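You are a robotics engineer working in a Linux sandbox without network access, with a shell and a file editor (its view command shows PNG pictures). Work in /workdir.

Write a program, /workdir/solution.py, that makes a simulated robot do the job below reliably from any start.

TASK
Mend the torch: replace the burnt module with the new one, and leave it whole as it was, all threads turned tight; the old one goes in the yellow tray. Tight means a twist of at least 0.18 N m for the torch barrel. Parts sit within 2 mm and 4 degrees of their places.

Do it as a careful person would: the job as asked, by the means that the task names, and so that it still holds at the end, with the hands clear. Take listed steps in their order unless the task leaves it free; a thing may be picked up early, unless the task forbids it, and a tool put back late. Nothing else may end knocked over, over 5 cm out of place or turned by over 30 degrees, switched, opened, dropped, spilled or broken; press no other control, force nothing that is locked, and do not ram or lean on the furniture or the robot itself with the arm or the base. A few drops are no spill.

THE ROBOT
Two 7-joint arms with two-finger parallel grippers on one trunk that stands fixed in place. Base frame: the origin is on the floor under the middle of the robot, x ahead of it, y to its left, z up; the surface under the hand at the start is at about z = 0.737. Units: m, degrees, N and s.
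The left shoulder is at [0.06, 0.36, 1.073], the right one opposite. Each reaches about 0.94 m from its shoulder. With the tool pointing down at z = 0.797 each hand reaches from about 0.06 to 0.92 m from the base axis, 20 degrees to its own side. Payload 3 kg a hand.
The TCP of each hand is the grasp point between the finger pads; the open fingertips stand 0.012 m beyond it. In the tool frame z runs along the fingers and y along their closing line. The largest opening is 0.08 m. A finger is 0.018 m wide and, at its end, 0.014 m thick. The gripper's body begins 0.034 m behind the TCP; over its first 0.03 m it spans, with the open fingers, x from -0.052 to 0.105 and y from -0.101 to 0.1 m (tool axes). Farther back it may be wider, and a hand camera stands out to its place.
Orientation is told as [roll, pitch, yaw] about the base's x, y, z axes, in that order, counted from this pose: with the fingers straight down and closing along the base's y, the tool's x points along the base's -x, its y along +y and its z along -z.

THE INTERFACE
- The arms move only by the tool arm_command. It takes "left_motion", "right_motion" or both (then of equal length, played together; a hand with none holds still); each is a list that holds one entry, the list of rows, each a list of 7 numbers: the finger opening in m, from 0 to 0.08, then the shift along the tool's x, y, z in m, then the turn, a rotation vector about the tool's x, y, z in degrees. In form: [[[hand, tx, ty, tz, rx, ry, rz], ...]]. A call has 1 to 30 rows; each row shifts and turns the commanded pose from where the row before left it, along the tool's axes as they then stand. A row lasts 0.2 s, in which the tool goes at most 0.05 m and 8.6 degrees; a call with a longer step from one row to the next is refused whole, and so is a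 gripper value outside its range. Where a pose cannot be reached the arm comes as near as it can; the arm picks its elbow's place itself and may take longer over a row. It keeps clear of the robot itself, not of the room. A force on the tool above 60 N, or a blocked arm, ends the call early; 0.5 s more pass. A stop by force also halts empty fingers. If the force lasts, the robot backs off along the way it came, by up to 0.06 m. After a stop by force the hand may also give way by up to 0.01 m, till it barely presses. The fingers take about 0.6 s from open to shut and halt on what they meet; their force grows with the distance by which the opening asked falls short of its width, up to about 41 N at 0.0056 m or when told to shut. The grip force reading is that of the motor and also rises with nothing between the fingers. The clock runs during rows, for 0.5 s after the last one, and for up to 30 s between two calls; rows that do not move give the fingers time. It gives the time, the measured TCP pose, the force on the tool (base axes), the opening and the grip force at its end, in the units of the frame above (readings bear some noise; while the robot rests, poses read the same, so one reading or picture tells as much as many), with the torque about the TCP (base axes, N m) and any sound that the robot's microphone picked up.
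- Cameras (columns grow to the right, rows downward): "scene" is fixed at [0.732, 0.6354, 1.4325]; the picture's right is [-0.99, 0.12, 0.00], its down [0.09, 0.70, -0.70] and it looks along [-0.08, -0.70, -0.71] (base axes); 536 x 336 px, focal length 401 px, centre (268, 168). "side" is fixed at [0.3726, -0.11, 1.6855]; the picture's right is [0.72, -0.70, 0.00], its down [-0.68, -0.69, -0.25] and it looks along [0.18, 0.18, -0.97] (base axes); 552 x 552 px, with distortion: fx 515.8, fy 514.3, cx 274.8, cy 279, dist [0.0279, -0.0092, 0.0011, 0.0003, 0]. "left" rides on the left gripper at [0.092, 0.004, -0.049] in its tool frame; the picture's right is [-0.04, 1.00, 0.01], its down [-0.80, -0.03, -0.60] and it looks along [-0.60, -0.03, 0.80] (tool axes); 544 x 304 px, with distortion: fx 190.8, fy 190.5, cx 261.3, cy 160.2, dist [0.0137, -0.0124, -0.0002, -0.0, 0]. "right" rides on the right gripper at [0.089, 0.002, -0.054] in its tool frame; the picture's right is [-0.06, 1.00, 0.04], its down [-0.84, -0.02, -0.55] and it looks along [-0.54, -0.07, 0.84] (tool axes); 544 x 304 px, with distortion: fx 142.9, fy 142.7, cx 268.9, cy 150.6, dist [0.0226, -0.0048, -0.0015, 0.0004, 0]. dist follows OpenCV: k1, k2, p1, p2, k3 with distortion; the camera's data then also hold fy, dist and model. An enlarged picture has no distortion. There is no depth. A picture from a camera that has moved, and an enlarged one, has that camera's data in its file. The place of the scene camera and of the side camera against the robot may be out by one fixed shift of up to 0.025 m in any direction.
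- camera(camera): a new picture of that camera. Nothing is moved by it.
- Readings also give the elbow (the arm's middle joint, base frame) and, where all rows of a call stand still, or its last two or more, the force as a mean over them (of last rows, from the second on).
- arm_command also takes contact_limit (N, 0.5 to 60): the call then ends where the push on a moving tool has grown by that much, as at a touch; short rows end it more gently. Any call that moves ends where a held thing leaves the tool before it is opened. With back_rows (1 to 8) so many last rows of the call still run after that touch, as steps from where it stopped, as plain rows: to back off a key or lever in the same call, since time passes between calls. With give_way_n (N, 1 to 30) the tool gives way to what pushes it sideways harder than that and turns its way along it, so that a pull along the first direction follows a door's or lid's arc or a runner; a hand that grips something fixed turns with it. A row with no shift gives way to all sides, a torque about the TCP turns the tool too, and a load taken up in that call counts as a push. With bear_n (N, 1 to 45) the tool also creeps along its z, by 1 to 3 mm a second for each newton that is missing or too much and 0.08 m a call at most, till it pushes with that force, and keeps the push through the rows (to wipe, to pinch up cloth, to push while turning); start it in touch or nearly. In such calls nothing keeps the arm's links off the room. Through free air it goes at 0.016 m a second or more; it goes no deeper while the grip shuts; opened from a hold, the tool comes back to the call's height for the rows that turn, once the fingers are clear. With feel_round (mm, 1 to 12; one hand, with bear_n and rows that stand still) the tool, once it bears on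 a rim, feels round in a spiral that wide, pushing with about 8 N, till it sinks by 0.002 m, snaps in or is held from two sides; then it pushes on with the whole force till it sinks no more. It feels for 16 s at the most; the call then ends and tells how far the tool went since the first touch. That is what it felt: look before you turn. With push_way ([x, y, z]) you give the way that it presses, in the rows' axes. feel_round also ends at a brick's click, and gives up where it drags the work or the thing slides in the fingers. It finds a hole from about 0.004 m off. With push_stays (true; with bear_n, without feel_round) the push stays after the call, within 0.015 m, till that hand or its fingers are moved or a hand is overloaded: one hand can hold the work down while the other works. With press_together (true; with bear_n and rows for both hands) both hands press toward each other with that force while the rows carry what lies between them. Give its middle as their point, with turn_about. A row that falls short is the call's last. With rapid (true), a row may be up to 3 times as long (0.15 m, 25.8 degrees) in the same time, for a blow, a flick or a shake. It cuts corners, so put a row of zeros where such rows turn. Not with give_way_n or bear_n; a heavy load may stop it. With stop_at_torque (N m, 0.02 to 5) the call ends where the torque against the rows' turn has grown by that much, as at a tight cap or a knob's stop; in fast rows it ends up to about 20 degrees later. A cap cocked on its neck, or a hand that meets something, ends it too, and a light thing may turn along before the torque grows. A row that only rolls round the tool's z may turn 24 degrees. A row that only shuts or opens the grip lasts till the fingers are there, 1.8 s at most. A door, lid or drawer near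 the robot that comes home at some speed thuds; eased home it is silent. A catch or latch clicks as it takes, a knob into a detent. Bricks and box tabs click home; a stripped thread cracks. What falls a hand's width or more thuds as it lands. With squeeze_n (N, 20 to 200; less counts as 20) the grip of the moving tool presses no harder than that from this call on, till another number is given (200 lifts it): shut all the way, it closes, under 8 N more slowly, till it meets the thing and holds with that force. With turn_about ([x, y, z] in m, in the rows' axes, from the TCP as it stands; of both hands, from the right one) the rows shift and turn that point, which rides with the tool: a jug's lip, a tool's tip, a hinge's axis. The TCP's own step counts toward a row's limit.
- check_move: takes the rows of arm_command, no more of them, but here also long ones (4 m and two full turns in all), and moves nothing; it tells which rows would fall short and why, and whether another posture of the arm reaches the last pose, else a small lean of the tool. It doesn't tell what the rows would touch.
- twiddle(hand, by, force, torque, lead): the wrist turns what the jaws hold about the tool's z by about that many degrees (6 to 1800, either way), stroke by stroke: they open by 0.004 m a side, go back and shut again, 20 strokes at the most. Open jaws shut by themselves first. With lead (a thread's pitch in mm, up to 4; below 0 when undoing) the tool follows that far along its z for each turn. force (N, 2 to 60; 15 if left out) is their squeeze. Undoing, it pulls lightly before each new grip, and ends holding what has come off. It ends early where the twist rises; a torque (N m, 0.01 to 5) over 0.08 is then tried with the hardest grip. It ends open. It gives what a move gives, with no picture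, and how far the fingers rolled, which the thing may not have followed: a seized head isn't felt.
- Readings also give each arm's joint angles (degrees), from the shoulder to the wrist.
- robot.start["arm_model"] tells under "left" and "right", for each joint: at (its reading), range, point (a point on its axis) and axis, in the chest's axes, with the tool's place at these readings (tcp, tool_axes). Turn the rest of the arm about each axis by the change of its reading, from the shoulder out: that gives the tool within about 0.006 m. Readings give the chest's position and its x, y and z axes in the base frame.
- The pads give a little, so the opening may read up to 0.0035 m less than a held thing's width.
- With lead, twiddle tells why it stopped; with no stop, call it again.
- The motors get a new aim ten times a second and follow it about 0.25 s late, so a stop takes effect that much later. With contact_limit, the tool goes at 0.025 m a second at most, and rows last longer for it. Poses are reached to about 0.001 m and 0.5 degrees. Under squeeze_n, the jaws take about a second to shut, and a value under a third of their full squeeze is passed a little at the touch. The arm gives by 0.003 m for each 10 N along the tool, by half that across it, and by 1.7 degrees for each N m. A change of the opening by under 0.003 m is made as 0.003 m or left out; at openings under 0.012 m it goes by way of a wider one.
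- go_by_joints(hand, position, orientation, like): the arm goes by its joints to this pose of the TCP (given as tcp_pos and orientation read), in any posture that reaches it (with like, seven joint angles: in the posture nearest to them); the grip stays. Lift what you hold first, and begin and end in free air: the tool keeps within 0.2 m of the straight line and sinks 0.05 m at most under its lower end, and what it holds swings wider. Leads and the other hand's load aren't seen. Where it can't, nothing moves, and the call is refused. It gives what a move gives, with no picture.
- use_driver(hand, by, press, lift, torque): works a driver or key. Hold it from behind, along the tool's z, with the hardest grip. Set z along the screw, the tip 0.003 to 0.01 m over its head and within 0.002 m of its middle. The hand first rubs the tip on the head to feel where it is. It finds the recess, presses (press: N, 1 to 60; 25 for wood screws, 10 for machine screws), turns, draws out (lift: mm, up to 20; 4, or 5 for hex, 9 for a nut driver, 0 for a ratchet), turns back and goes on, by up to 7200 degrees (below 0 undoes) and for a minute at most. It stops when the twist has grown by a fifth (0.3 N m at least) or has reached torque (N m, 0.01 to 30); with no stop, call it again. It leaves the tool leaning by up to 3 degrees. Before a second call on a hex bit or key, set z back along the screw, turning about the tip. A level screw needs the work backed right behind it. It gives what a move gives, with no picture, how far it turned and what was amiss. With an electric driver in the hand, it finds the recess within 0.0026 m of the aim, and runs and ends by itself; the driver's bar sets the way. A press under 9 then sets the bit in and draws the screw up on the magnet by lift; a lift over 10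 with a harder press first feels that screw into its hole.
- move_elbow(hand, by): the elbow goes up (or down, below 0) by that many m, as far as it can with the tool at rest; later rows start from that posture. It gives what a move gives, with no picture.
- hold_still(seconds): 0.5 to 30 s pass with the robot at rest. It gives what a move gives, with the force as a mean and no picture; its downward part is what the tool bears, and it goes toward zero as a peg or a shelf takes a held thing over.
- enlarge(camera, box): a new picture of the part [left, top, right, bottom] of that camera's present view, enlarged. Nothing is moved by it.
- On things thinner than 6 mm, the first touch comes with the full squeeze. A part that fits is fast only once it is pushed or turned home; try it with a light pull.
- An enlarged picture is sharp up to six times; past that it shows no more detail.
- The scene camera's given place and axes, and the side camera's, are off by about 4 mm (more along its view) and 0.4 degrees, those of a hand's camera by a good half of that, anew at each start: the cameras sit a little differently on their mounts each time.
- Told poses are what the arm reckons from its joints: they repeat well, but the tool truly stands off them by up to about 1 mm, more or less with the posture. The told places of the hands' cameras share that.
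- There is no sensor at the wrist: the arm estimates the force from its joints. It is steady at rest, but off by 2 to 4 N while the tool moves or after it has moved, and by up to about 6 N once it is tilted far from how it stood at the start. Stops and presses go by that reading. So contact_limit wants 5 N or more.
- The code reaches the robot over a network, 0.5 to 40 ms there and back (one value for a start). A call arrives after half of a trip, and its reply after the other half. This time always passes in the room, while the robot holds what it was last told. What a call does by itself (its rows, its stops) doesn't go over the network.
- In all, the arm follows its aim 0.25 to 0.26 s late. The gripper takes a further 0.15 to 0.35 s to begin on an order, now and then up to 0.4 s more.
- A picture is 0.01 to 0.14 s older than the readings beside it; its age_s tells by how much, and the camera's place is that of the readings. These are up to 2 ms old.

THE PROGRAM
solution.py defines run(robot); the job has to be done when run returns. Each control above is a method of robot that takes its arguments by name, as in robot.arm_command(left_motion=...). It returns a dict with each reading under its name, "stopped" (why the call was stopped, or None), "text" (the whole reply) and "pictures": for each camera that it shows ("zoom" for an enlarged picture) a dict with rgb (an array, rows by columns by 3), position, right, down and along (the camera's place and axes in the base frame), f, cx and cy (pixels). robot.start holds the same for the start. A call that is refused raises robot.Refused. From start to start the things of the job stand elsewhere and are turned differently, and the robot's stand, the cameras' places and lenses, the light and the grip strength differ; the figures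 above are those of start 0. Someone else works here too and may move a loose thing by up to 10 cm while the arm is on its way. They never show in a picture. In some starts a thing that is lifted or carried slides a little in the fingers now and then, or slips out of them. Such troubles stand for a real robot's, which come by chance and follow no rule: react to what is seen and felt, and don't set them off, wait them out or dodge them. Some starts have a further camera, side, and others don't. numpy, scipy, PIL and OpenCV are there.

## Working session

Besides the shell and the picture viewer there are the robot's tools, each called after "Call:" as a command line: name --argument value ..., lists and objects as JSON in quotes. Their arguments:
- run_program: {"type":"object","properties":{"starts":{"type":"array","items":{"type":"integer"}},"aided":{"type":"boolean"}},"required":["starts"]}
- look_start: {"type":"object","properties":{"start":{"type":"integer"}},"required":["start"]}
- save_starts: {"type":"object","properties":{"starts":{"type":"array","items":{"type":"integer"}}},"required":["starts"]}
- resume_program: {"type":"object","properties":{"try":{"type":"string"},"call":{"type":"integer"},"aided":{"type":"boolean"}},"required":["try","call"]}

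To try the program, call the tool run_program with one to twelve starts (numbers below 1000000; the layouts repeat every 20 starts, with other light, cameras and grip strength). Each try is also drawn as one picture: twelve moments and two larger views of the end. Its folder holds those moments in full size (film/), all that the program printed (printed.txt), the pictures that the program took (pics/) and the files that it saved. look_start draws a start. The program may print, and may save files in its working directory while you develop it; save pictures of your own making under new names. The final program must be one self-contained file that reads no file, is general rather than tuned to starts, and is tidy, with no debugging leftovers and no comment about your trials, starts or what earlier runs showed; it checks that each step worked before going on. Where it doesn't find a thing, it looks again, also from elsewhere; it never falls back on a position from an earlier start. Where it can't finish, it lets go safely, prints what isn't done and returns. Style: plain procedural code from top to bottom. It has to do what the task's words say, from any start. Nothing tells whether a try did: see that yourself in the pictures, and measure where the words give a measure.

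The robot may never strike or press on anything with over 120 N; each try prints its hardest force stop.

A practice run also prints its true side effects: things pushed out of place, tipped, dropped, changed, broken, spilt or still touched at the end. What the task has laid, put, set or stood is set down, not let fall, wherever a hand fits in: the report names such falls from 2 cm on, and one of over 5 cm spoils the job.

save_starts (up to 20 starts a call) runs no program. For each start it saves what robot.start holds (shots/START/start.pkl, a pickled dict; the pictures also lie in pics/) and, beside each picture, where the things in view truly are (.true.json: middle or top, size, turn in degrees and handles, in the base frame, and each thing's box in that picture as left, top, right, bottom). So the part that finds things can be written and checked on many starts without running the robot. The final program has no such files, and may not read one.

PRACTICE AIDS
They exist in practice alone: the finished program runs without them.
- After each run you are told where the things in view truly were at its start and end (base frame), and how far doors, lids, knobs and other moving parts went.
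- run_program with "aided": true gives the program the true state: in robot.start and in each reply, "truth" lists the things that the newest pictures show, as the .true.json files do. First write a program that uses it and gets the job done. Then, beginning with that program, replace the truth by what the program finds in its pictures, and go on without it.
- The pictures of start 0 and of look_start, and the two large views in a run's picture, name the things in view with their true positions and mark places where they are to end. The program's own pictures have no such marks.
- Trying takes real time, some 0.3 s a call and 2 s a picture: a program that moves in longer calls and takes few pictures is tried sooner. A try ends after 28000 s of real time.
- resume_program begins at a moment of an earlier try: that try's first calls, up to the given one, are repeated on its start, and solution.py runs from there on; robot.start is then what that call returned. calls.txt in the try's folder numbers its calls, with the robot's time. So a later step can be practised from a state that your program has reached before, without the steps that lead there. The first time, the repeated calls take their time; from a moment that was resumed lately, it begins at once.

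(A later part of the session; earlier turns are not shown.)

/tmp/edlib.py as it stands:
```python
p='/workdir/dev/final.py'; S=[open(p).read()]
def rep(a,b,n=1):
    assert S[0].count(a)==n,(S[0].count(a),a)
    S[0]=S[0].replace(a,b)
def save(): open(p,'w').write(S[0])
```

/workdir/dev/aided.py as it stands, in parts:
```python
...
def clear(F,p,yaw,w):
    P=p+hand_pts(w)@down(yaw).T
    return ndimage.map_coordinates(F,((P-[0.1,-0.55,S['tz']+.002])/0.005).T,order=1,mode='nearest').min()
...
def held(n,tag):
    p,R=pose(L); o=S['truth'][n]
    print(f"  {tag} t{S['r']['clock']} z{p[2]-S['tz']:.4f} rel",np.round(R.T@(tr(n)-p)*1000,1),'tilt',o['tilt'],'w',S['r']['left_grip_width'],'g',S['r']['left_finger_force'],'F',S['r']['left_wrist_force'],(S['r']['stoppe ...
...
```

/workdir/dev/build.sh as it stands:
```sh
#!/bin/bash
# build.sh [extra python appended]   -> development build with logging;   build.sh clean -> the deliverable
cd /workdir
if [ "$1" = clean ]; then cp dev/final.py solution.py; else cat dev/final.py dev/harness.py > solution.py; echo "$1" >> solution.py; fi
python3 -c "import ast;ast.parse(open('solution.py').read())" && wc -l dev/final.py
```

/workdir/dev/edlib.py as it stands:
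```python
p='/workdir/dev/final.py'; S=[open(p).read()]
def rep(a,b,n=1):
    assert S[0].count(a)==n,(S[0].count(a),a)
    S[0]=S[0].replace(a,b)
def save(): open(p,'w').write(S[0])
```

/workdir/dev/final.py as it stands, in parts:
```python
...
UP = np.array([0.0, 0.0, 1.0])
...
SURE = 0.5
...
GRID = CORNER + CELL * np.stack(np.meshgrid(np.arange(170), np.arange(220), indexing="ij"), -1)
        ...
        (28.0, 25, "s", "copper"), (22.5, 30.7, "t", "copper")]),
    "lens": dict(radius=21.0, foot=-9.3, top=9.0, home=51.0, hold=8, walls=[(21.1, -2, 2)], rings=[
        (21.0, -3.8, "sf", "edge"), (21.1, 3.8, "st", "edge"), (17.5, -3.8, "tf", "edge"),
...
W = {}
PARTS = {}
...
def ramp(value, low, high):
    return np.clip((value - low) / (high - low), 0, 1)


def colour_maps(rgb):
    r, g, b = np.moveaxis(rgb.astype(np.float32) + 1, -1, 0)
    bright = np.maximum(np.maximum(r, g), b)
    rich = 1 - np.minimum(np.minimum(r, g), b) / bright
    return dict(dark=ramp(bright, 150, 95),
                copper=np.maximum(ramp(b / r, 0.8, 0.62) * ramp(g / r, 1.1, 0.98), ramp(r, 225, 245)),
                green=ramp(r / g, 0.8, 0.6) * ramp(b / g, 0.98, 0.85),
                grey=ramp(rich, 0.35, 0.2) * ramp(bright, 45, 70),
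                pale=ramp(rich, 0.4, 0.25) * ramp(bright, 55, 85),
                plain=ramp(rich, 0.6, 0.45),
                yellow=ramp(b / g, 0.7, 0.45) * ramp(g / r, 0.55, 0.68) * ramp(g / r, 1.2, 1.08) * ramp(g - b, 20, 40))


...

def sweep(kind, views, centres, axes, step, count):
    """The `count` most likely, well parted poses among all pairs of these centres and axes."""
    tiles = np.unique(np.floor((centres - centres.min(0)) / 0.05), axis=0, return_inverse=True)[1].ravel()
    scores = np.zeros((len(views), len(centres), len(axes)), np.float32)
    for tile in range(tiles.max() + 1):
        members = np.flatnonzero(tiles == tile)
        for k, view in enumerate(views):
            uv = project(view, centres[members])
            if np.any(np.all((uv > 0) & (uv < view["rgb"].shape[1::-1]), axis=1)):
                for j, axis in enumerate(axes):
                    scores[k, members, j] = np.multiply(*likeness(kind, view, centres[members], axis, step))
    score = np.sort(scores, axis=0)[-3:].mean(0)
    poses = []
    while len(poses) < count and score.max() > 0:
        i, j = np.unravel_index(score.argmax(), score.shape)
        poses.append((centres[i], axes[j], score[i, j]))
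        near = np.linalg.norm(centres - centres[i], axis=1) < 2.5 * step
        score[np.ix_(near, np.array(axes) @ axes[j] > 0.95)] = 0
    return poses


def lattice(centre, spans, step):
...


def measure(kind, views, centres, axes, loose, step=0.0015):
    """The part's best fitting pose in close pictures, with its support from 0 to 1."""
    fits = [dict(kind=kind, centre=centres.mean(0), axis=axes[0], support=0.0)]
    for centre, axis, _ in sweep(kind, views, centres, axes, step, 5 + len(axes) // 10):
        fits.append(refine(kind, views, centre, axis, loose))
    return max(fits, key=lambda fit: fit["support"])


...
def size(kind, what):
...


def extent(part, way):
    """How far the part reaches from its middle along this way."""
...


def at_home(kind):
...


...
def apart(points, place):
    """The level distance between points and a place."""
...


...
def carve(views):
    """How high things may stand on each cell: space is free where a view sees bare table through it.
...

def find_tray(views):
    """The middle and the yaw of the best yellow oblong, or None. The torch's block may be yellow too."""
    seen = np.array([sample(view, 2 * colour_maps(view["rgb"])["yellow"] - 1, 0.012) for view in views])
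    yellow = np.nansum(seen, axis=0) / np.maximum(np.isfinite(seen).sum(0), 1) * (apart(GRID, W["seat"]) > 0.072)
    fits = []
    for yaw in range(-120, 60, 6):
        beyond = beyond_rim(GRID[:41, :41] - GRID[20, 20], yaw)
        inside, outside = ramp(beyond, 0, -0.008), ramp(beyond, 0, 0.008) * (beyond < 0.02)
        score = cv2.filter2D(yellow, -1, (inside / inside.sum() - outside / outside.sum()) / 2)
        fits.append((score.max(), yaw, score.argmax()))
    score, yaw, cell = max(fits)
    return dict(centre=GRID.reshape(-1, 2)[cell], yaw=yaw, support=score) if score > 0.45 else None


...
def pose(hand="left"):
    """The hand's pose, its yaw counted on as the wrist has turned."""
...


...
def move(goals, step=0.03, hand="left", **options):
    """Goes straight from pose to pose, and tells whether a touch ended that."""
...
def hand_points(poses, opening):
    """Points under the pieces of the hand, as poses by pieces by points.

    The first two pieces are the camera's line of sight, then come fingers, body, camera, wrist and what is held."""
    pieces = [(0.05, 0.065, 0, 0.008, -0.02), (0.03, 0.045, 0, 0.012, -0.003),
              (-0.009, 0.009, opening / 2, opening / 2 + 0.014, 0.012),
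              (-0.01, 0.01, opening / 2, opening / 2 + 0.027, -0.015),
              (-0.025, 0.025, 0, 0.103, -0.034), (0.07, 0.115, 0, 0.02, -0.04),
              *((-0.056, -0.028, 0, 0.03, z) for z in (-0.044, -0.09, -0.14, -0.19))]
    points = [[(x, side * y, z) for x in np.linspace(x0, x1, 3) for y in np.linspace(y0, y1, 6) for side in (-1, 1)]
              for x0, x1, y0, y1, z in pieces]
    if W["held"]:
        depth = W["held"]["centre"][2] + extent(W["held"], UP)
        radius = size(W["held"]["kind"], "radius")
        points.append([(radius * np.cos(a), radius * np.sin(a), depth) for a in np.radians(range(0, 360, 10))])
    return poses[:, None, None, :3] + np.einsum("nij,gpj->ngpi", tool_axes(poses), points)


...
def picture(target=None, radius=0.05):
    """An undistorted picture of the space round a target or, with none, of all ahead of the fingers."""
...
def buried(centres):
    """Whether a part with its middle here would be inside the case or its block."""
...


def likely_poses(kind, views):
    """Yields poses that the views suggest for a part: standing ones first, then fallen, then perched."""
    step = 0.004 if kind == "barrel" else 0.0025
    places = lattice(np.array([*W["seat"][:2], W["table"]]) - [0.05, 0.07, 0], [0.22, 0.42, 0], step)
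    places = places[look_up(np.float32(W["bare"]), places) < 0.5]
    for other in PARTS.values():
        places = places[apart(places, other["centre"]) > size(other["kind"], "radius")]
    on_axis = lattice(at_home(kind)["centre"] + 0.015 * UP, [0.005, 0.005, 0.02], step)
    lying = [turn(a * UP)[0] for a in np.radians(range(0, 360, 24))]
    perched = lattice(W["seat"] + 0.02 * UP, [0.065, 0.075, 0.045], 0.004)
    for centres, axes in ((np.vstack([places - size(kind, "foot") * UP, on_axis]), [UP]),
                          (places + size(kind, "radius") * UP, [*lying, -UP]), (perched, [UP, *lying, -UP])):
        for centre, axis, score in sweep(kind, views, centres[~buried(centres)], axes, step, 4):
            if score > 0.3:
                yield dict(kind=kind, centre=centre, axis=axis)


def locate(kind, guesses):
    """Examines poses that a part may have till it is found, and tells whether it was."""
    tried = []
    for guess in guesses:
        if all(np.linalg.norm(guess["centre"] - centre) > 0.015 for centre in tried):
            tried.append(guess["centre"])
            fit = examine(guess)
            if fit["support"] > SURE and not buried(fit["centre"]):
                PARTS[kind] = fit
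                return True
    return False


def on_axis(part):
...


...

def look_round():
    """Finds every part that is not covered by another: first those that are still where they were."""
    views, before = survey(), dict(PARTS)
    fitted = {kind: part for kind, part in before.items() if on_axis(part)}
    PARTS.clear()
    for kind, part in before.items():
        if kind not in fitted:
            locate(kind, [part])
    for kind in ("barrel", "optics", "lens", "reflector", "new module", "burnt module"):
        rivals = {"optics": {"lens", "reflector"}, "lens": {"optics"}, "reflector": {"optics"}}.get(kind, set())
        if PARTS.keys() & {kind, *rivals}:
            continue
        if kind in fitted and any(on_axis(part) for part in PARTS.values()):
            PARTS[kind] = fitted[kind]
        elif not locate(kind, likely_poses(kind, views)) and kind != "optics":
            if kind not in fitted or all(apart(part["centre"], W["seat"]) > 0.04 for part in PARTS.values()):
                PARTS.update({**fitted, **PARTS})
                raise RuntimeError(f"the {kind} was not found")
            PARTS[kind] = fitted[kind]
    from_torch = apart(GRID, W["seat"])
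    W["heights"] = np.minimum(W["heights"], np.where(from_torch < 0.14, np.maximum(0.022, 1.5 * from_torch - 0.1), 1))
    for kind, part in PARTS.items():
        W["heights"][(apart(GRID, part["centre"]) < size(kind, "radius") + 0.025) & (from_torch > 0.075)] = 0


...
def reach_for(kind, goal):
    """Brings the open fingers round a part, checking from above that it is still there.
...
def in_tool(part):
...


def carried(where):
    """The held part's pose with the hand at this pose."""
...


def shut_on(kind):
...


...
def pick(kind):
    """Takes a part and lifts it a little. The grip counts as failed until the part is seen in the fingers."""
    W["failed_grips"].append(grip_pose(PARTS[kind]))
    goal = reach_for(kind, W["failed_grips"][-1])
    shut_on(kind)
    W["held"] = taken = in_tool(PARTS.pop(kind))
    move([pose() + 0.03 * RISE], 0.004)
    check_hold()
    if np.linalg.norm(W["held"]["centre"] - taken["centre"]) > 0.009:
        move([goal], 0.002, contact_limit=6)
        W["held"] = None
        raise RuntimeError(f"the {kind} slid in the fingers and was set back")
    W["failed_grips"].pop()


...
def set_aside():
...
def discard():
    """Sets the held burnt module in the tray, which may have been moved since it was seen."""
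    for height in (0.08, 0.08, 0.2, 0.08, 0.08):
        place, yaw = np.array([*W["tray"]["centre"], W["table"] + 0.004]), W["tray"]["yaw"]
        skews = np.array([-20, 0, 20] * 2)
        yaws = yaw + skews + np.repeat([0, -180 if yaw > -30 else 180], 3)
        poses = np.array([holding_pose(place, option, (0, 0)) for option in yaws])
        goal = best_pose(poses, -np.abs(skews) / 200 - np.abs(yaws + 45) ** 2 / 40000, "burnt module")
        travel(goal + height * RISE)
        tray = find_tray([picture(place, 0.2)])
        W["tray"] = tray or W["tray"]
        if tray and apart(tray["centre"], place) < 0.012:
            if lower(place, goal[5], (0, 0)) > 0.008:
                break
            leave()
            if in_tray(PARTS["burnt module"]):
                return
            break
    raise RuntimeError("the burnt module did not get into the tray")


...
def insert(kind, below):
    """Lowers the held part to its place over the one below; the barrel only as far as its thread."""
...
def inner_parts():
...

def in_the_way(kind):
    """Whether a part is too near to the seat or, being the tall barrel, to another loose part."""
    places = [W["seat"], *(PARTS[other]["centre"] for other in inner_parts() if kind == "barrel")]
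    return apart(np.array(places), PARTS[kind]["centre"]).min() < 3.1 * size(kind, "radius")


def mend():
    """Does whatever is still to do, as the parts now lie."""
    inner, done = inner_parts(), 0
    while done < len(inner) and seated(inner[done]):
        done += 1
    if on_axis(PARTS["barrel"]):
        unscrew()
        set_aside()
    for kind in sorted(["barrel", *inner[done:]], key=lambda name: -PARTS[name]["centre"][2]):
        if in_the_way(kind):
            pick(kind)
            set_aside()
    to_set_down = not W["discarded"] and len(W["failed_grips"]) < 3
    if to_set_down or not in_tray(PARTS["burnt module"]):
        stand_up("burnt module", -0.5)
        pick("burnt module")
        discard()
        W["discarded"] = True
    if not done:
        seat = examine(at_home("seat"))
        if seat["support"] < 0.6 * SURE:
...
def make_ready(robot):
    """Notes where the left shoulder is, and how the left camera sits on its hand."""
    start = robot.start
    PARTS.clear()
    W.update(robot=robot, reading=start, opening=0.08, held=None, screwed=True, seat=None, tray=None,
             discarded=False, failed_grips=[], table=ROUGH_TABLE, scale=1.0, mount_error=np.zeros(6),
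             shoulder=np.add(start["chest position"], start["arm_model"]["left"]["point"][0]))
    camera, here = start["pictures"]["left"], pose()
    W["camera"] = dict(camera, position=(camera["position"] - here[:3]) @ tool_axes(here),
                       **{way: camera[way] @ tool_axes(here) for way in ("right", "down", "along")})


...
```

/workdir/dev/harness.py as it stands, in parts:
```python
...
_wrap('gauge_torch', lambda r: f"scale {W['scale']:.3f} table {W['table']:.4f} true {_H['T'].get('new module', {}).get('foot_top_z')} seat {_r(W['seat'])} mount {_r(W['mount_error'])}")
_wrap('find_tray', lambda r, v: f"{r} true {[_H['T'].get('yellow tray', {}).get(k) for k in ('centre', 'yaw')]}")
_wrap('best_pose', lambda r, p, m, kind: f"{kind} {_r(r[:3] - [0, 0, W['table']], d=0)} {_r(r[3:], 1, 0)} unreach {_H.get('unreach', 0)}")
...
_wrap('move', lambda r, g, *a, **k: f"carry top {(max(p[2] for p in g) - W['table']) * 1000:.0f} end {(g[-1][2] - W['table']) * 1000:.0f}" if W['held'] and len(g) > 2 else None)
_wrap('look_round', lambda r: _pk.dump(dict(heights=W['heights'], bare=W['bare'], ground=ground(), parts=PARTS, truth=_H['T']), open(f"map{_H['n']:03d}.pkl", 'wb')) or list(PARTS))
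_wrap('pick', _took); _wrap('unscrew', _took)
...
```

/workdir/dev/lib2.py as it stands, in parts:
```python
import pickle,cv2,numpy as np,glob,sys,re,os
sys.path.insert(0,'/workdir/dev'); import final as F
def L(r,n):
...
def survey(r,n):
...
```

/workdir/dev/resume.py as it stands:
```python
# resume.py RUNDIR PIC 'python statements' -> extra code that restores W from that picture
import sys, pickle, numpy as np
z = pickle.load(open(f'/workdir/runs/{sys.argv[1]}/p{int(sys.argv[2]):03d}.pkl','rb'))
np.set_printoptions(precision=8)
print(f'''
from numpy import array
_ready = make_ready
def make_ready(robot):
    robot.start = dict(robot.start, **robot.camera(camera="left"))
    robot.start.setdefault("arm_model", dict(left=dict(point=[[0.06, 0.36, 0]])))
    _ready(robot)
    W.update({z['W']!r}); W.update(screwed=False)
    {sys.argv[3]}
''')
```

```bash
cd /workdir && python3 - <<'E'
import sys; sys.path.insert(0,'/workdir/dev')
from edlib import *
# tray
rep('''def find_tray(views):
    """The middle and the yaw of the best yellow oblong, or None. The torch's block may be yellow too."""
''','''def find_tray(views, cells=True):
    """The middle and the yaw of the best yellow oblong on these cells, or None.

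    Its rim counts most, since its floor may gleam. The torch's block may be yellow too."""
''')
rep('''        inside, outside = ramp(beyond, 0, -0.008), ramp(beyond, 0, 0.008) * (beyond < 0.02)
        score = cv2.filter2D(yellow, -1, (inside / inside.sum() - outside / outside.sum()) / 2)
''','''        inside = ramp(beyond, 0, -0.008) * np.where(beyond > -0.01, 1, 0.1)
        outside = ramp(beyond, 0, 0.008) * (beyond < 0.02)
        score = cells * cv2.filter2D(yellow, -1, (inside / inside.sum() - outside / outside.sum()) / 2)
''')
rep("if score > 0.45 else None","if score > 0.42 else None")
rep('''    for height in (0.08, 0.08, 0.2, 0.08, 0.08):
''','''    for height, slack in ((0.08, 0.012), (0.08, 0.018), (0.2, 0.018), (0.08, 0.018), (0.08, 0.025)):
''')
rep("tray = find_tray([picture(place, 0.2)])","tray = find_tray([picture(place, 0.2)], apart(GRID, place) < 0.13)")
rep('''apart(tray["centre"], place) < 0.012:''','''apart(tray["centre"], place) < slack:''')
# sweep spacing
rep('''def sweep(kind, views, centres, axes, step, count):
    """The `count` most likely, well parted poses among all pairs of these centres and axes."""''','''def sweep(kind, views, centres, axes, step, count, spacing=0.02):
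    """The `count` most likely, well parted poses among all pairs of these centres and axes."""''')
rep("near = np.linalg.norm(centres - centres[i], axis=1) < 2.5 * step","near = np.linalg.norm(centres - centres[i], axis=1) < spacing")
rep("sweep(kind, views, centres, axes, step, 5 + len(axes) // 10):","sweep(kind, views, centres, axes, step, 5 + len(axes) // 10, 2.5 * step):")
# hand
a=S[0].index('    The first two pieces are the camera'); b=S[0].index('    if W["held"]:\n        depth')
S[0]=S[0][:a]+'''    A piece spans from one (x, z) to another, and from one y to another on both sides. The first two are
    the camera's line of sight, then come fingers, body, wrist, camera and what is held."""
    pieces = [((0.05, -0.02), (0.065, -0.02), 0, 0.008), ((0.03, -0.003), (0.045, -0.003), 0, 0.012),
              ((-0.009, 0.012), (0.009, 0.012), opening / 2, opening / 2 + 0.014),
              ((-0.01, -0.015), (0.01, -0.015), opening / 2, opening / 2 + 0.027),
              ((-0.025, -0.034), (0.025, -0.034), 0, 0.103), ((-0.056, -0.044), (-0.056, -0.2), 0, 0.03),
              ((0.07, -0.04), (0.115, -0.04), 0, 0.02)]
    points = [[(x, side * y, z) for x, z in np.linspace(a, b, 5) for y in np.linspace(y0, y1, 6) for side in (-1, 1)]
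              for a, b, y0, y1 in pieces]
'''+S[0][b:]
rep("for a in np.radians(range(0, 360, 10))])","for a in np.radians(range(0, 360, 6))])")
# look round
a=S[0].index('def look_round():'); b=S[0].index('    from_torch = apart(GRID, W["seat"])\n    W["heights"] = np.minimum')
S[0]=S[0][:a]+'''def look_round():
    """Finds every part that is not fitted under another, and gives the first that is missing, or None."""
    views, before = survey(), dict(PARTS)
    W["fitted"].update({kind: part for kind, part in before.items() if on_axis(part)})
    PARTS.clear()
    for kind, part in before.items():
        if not on_axis(part):
            locate(kind, [part])
    for kind in ("barrel", "optics", "lens", "reflector", "new module", "burnt module"):
        rivals = {"optics": {"lens", "reflector"}, "lens": {"optics"}, "reflector": {"optics"}}.get(kind, set())
        if PARTS.keys() & {kind, *rivals}:
            continue
        if kind in W["fitted"] and any(on_axis(part) for part in PARTS.values()):
            PARTS[kind] = W["fitted"][kind]
        elif not locate(kind, likely_poses(kind, views)) and kind != "optics":
            return kind
    W["fitted"].clear()
    return None


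def trim_map():
    """Takes out of the map what the torch and the found parts hid from view."""
'''+S[0][b:]
rep('''    """Examines poses that a part may have till it is found, and tells whether it was."""
''','''    """Examines poses that a part may have till it is found, and tells whether it was.

    Optics that lean do not count as one part, since the lens may sit cocked on the reflector."""
''')
rep('''            if fit["support"] > SURE and not buried(fit["centre"]):
''','''            if fit["support"] > SURE and not buried(fit["centre"]) and (kind != "optics" or fit["axis"][2] > 0.996):
''')
rep('''    goal = reach_for(kind, W["failed_grips"][-1])
    shut_on(kind)
    W["held"] = taken = in_tool(PARTS.pop(kind))
''','''    reach_for(kind, W["failed_grips"][-1])
    shut_on(kind)
    part = PARTS.pop(kind)
    W["held"] = in_tool(part)
''')
rep('''    if np.linalg.norm(W["held"]["centre"] - taken["centre"]) > 0.009:
        move([goal], 0.002, contact_limit=6)
        W["held"] = None
        raise RuntimeError(f"the {kind} slid in the fingers and was set back")
''','''    if carried(pose())["centre"][2] < part["centre"][2] + 0.005:
        W["held"], PARTS[kind] = None, part
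        raise RuntimeError(f"the {kind} did not come up with the hand")
''')
a=S[0].index('def in_the_way(kind):'); b=S[0].index('def mend():')
S[0]=S[0][:a]+'''def clear_away(kinds):
    """Sets aside those of these parts that lie on something or near the seat, or crowd a lower part."""
    for kind in sorted(kinds, key=lambda name: -PARTS[name]["centre"][2]):
        part = PARTS[kind]
        lower_parts = PARTS.keys() & inner_parts() if kind == "barrel" else []
        room = apart(np.array([W["seat"], *(PARTS[name]["centre"] for name in lower_parts)]), part["centre"]).min()
        if room < 3.1 * size(kind, "radius") or part["centre"][2] - extent(part, -UP) > W["table"] + 0.012:
            pick(kind)
            set_aside()


'''+S[0][b:]
rep('''    for kind in sorted(["barrel", *inner[done:]], key=lambda name: -PARTS[name]["centre"][2]):
        if in_the_way(kind):
            pick(kind)
            set_aside()
''','''    clear_away(["barrel", *inner[done:]])
''')
rep('''    look_round()
    mend()
''','''    missing = look_round()
    trim_map()
    if missing:
        if "barrel" in PARTS and not on_axis(PARTS["barrel"]):
            clear_away([kind for kind in PARTS if "module" not in kind])
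        raise RuntimeError(f"the {missing} was not found")
    mend()
''')
rep('''             discarded=False, failed_grips=[], table''','''             discarded=False, fitted={}, failed_grips=[], table''')
save()
E
cat > dev/t_lens.py <<'E'
import sys; sys.path.insert(0,'/workdir/dev')
from lib2 import *
cm=F.colour_maps
for r,n in (('037_start52',48),('033_start47',50),('037_start58',101)):
  for g in ((.8,.6,.98,.85),(.92,.72,1.05,.92),(.97,.8,1.08,.98)):
    def c2(rgb):
        R,G,B=np.moveaxis(rgb.astype(np.float32)+1,-1,0); return dict(cm(rgb),green=F.ramp(R/G,*g[:2])*F.ramp(B/G,*g[2:]))
    F.colour_maps=c2; v=survey(r,n); F.carve(v); t=np.array(v[-1]['truth']['torch lens']['centre']); sw=F.sweep
    def s2(*a):
        P=sw(*a); print(' '.join(f"{s:.2f}@{np.linalg.norm(c-t)*1000:.0f}" for c,_,s in P),end=' | '); return P
    F.sweep=s2; print(r,g[0],end=': '); list(F.likely_poses('lens',v)); F.sweep=sw; print()
E
python3 dev/t_lens.py
```

```text
037_start52 0.8: 0.48@159 0.42@2 0.41@178 0.32@138 | 0.43@267 0.40@263 0.40@206 0.39@387 | 0.49@155 0.48@159 0.43@150 0.43@147 | 
037_start52 0.92: 0.55@2 0.48@159 0.42@173 0.32@138 | 0.46@209 0.43@267 0.42@179 0.40@263 | 0.49@155 0.48@159 0.45@149 0.44@149 | 
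037_start52 0.97: 0.65@2 0.52@163 0.43@175 0.32@138 | 0.54@210 0.52@179 0.48@226 0.47@207 | 0.53@166 0.51@149 0.50@149 0.49@155 | 
033_start47 0.8: 0.85@1 0.36@120 0.30@190 0.30@154 | 0.43@138 0.42@123 0.42@18 0.38@221 | 0.47@152 0.44@151 0.43@151 0.40@123 | 
033_start47 0.92: 0.86@1 0.43@489 0.39@192 0.36@120 | 0.48@437 0.47@438 0.46@138 0.45@124 | 0.51@151 0.49@151 0.48@152 0.47@148 | 
033_start47 0.97: 0.86@1 0.46@489 0.42@209 0.41@190 | 0.59@462 0.59@473 0.58@438 0.54@433 | 0.58@151 0.56@150 0.56@148 0.52@150 | 
037_start58 0.8: 0.45@28 0.40@29 0.39@157 0.35@163 | 0.64@15 0.40@128 0.38@195 0.36@198 | 0.48@163 0.46@171 0.45@154 0.44@154 | 
037_start58 0.92: 0.46@27 0.46@29 0.39@157 0.35@32 | 0.65@15 0.40@128 0.38@195 0.37@412 | 0.48@163 0.48@148 0.47@156 0.47@171 | 
037_start58 0.97: 0.53@30 0.53@27 0.39@157 0.39@161 | 0.70@15 0.45@14 0.44@14 0.43@14 | 0.59@152 0.57@156 0.50@163 0.49@171 | 
```

```bash
cd /workdir && python3 - <<'E'
import sys; sys.path.insert(0,'/workdir/dev')
from edlib import *
rep("green=ramp(r / g, 0.8, 0.6) * ramp(b / g, 0.98, 0.85)","green=ramp(r / g, 0.88, 0.68) * ramp(b / g, 1.03, 0.9)")
rep("home=51.0, hold=8,","home=51.0, hold=9,")
rep('''    on_axis = lattice(at_home(kind)["centre"] + 0.015 * UP, [0.005, 0.005, 0.02], step)
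''','''    standing = [places - size(kind, "foot") * UP,
                lattice(at_home(kind)["centre"] + 0.015 * UP, [0.005, 0.005, 0.02], step)]
    if kind == "lens":
        standing.append(places + 0.035 * UP)
''')
rep('''    for centres, axes in ((np.vstack([places - size(kind, "foot") * UP, on_axis]), [UP]),
                          (places + size(kind, "radius") * UP, [*lying, -UP]), (perched, [UP, *lying, -UP])):
''','''    for centres, axes in ((np.vstack(standing), [UP]), (places + size(kind, "radius") * UP, [*lying, -UP]),
                          (perched, [UP, *lying, -UP])):
''')
save()
E
sed -i "s/_wrap('look_round', lambda r: _pk/_wrap('trim_map', lambda r: _pk/" dev/harness.py
sed -n 176,184p runs/037_start52/calls.txt;  sed -n 260,264p runs/037_start58/calls.txt
dev/build.sh "$(python3 dev/resume.py 037_start58 63 'W.update(held=None, discarded=True); PARTS.update({"new module": at_home("new module")})')"
```

```text
176 221.4 s arm_command
177 221.9 s check_move
178 221.9 s check_move
179 224.0 s arm_command
180 225.4 s arm_command
181 230.5 s arm_command
182 231.7 s arm_command
183 233.0 s arm_command
184 235.3 s arm_command
260 325.2 s arm_command
261 326.3 s arm_command
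262 327.6 s arm_command
263 329.7 s arm_command
264 329.7 s check_move
1124 dev/final.py
```

Call:
resume_program --try "037_start58" --call 262 --aided true

```text
start 58: the program ran to its end; ended at 840 s after 295 calls; force stops 0; side effects: none; picture: runs/038_start58/film.png
truly, at the start (base frame, m): new module middle [0.36, 0.011, 0.746], turned -154.0 degrees; torch reflector middle [0.474, 0.114, 0.813], turned -96.0 degrees; torch lens middle [0.474, 0.114, 0.83], turned -96.0 degrees; torch barrel middle [0.474, 0.114, 0.809], turned 69.0 degrees; yellow tray top [0.462, -0.034, 0.736], turned -69.0 degrees; wire middle [0.435, 0.516, 0.817], turned to 0.0 degrees (shut 0.0, open 80.0); wire middle [0.436, 0.516, 0.795], turned to 0.0 degrees (shut 0.0, open 80.0); red lock peg middle [0.435, 0.49, 0.752], turned -96.0 degrees; thick yellow wire middle [0.437, 0.516, 0.76], turned -96.0 degrees; torch case middle [0.474, 0.114, 0.762], turned -96.0 degrees; yellow tray middle [0.462, -0.034, 0.743], turned -69.0 degrees; thick grey wire middle [0.439, 0.542, 0.76], turned -96.0 degrees; thick orange wire middle [0.442, 0.568, 0.76], turned -96.0 degrees; thick black wire middle [0.444, 0.593, 0.76], turned -96.0 degrees; thick blue wire middle [0.447, 0.619, 0.76], turned -96.0 degrees; leaflet middle [0.688, 0.08, 0.865], turned -99.0 degrees
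truly, at the end (base frame, m): new module middle [0.474, 0.114, 0.793], turned -167.0 degrees; torch reflector middle [0.473, 0.114, 0.813], turned -111.0 degrees; torch lens middle [0.474, 0.114, 0.83], turned -32.0 degrees; torch barrel middle [0.474, 0.114, 0.808], turned -110.0 degrees; burnt module middle [0.46, -0.036, 0.75], turned -37.0 degrees; yellow tray top [0.462, -0.034, 0.736], turned -69.0 degrees; torch case middle [0.474, 0.114, 0.762], turned -95.0 degrees; leaflet middle [0.688, 0.08, 0.865], turned -99.0 degrees; yellow tray middle [0.462, -0.034, 0.743], turned -69.0 degrees; flat brown box middle [0.398, -0.563, 0.733], turned -6.0 degrees; flat brown box left side middle [0.281, -0.552, 0.733], turned to 0.0 degrees (shut 90.0, open 0.0); flat brown box front wall middle [0.388, -0.666, 0.733], turned to -0.0 degrees (shut 90.0, open 0.0); flat brown box back wall middle [0.408, -0.46, 0.733], turned to -0.0 degrees (shut 90.0, open 0.0); flat brown box left back ear middle [0.291, -0.45, 0.733], turned to 0.0 degrees (shut 90.0, open 0.0); flat brown box left front ear middle [0.271, -0.657, 0.733], turned to -0.0 degrees (shut 90.0, open 0.0); flat brown box wall top middle [0.386, -0.691, 0.733], turned to -0.0 degrees (shut 90.0, open 0.0)
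truly, parts that move: wire turns from 0 (shut) to 80 (open) degrees: 0 at the start, 0 to 0 on the way, 0 at the end; wire turns from 0 (shut) to 80 (open) degrees: 0 at the start, 0 to 0 on the way, 0 at the end; flat brown box left side turns from 90 (shut) to 0 (open) degrees: 0 at the start, 0 to 0 on the way, 0 at the end; flat brown box back wall turns from 90 (shut) to 0 (open) degrees: -0 at the start, -0 to -0 on the way, -0 at the end; flat brown box front wall turns from 90 (shut) to 0 (open) degrees: -0 at the start, -0 to -0 on the way, -0 at the end; flat brown box left back ear turns from 90 (shut) to 0 (open) degrees: 0 at the start, 0 to 0 on the way, 0 at the end; flat brown box left front ear turns from 90 (shut) to 0 (open) degrees: -0 at the start, -0 to -0 on the way, -0 at the end; flat brown box wall top turns from 90 (shut) to 0 (open) degrees: -0 at the start, -0 to -0 on the way, -0 at the end
Trouble: the reflector was not found
The torch is mended and the burnt module is in the tray.
```

```bash
cd /workdir && dev/build.sh "$(python3 dev/resume.py 037_start52 39 'W.update(held=None); PARTS.update({"burnt module": at_home("burnt module")})')"
```

```text
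1124 dev/final.py
```

Call:
resume_program --try "037_start52" --call 183 --aided true

```text
start 52: the program ran to its end; ended at 411 s after 125 calls; force stops 0; side effects: hl burnt is still touched; picture: runs/039_start52/film.png
truly, at the start (base frame, m): new module middle [0.288, 0.059, 0.745], turned 120.0 degrees; torch reflector middle [0.445, 0.007, 0.805], turned -90.0 degrees; torch lens middle [0.445, 0.007, 0.821], turned -90.0 degrees; torch barrel middle [0.445, 0.007, 0.801], turned -90.0 degrees; burnt module middle [0.445, 0.007, 0.787], turned -90.0 degrees; yellow tray top [0.492, -0.102, 0.736], turned -175.0 degrees; green tea tin middle [0.746, 0.379, 0.787], turned 143.0 degrees; flat brown box lid flap middle [0.436, -0.38, 0.734], turned to 0.0 degrees (shut 90.0, open 0.0); wire middle [0.371, 0.401, 0.822], turned to -0.0 degrees (shut 0.0, open 80.0); flat brown box right lid wing middle [0.545, -0.47, 0.734], turned to 0.0 degrees (shut 90.0, open 0.0); wire middle [0.371, 0.428, 0.822], turned to -0.0 degrees (shut 0.0, open 80.0); wire middle [0.37, 0.401, 0.799], turned to -0.0 degrees (shut 0.0, open 80.0); wire middle [0.371, 0.456, 0.822], turned to -0.0 degrees (shut 0.0, open 80.0); yellow tray middle [0.492, -0.102, 0.744], turned -175.0 degrees; wire middle [0.37, 0.428, 0.799], turned to -0.0 degrees (shut 0.0, open 80.0); flat brown box lid middle [0.436, -0.473, 0.734], turned to 0.0 degrees (shut 90.0, open 0.0)
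truly, at the end (base frame, m): new module middle [0.288, 0.059, 0.745], turned 120.0 degrees; torch reflector middle [0.364, -0.193, 0.745], turned -64.0 degrees; torch lens middle [0.404, 0.144, 0.741], turned -99.0 degrees; torch barrel middle [0.325, -0.073, 0.761], turned -24.0 degrees; burnt module middle [0.494, -0.105, 0.983], turned -172.0 degrees; yellow tray top [0.492, -0.102, 0.736], turned -175.0 degrees; yellow tray middle [0.492, -0.102, 0.744], turned -175.0 degrees; leaflet middle [0.675, -0.016, 0.865], turned -93.0 degrees; torch case middle [0.445, 0.008, 0.76], turned -90.0 degrees; flat brown box lid flap middle [0.436, -0.38, 0.734], turned to 0.0 degrees (shut 90.0, open 0.0); flat brown box left back ear middle [0.319, -0.572, 0.734], turned to 0.0 degrees (shut 90.0, open 0.0); flat brown box back wall middle [0.437, -0.571, 0.734], turned to -0.0 degrees (shut 90.0, open 0.0); flat brown box left lid wing middle [0.328, -0.471, 0.734], turned to 0.0 degrees (shut 90.0, open 0.0); flat brown box lid middle [0.436, -0.473, 0.734], turned to 0.0 degrees (shut 90.0, open 0.0); flat brown box left side middle [0.319, -0.675, 0.734], turned to 0.0 degrees (shut 90.0, open 0.0); flat brown box middle [0.437, -0.675, 0.734], turned 0.0 degrees
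truly, parts that move: flat brown box lid flap turns from 90 (shut) to 0 (open) degrees: 0 at the start, 0 to 0 on the way, 0 at the end; wire turns from 0 (shut) to 80 (open) degrees: -0 at the start, -0 to -0 on the way, -0 at the end; flat brown box right lid wing turns from 90 (shut) to 0 (open) degrees: 0 at the start, 0 to 0 on the way, 0 at the end; wire turns from 0 (shut) to 80 (open) degrees: -0 at the start, -0 to -0 on the way, -0 at the end; wire turns from 0 (shut) to 80 (open) degrees: -0 at the start, -0 to -0 on the way, -0 at the end; wire turns from 0 (shut) to 80 (open) degrees: -0 at the start, -0 to -0 on the way, -0 at the end; wire turns from 0 (shut) to 80 (open) degrees: -0 at the start, -0 to -0 on the way, -0 at the end; flat brown box lid turns from 90 (shut) to 0 (open) degrees: 0 at the start, 0 to 0 on the way, 0 at the end
= find_tray([picture(place, 0.2)], apart(GRID, place) < 0.13)
  File "solution.py", line 1172, in g
    t = _tm.process_time(); r = f(*a, **k); m = after(r, *a, **k)
                                                ~~~~~^^^^^^^^^^^^
TypeError: <lambda>() takes 2 positional arguments but 3 were given
```

```bash
cd /workdir && sed -i "s/_wrap('find_tray', lambda r, v:/_wrap('find_tray', lambda r, *a:/" dev/harness.py && cp dev/final.py dev/final_v5.py && dev/build.sh
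```

```text
1124 dev/final.py
```

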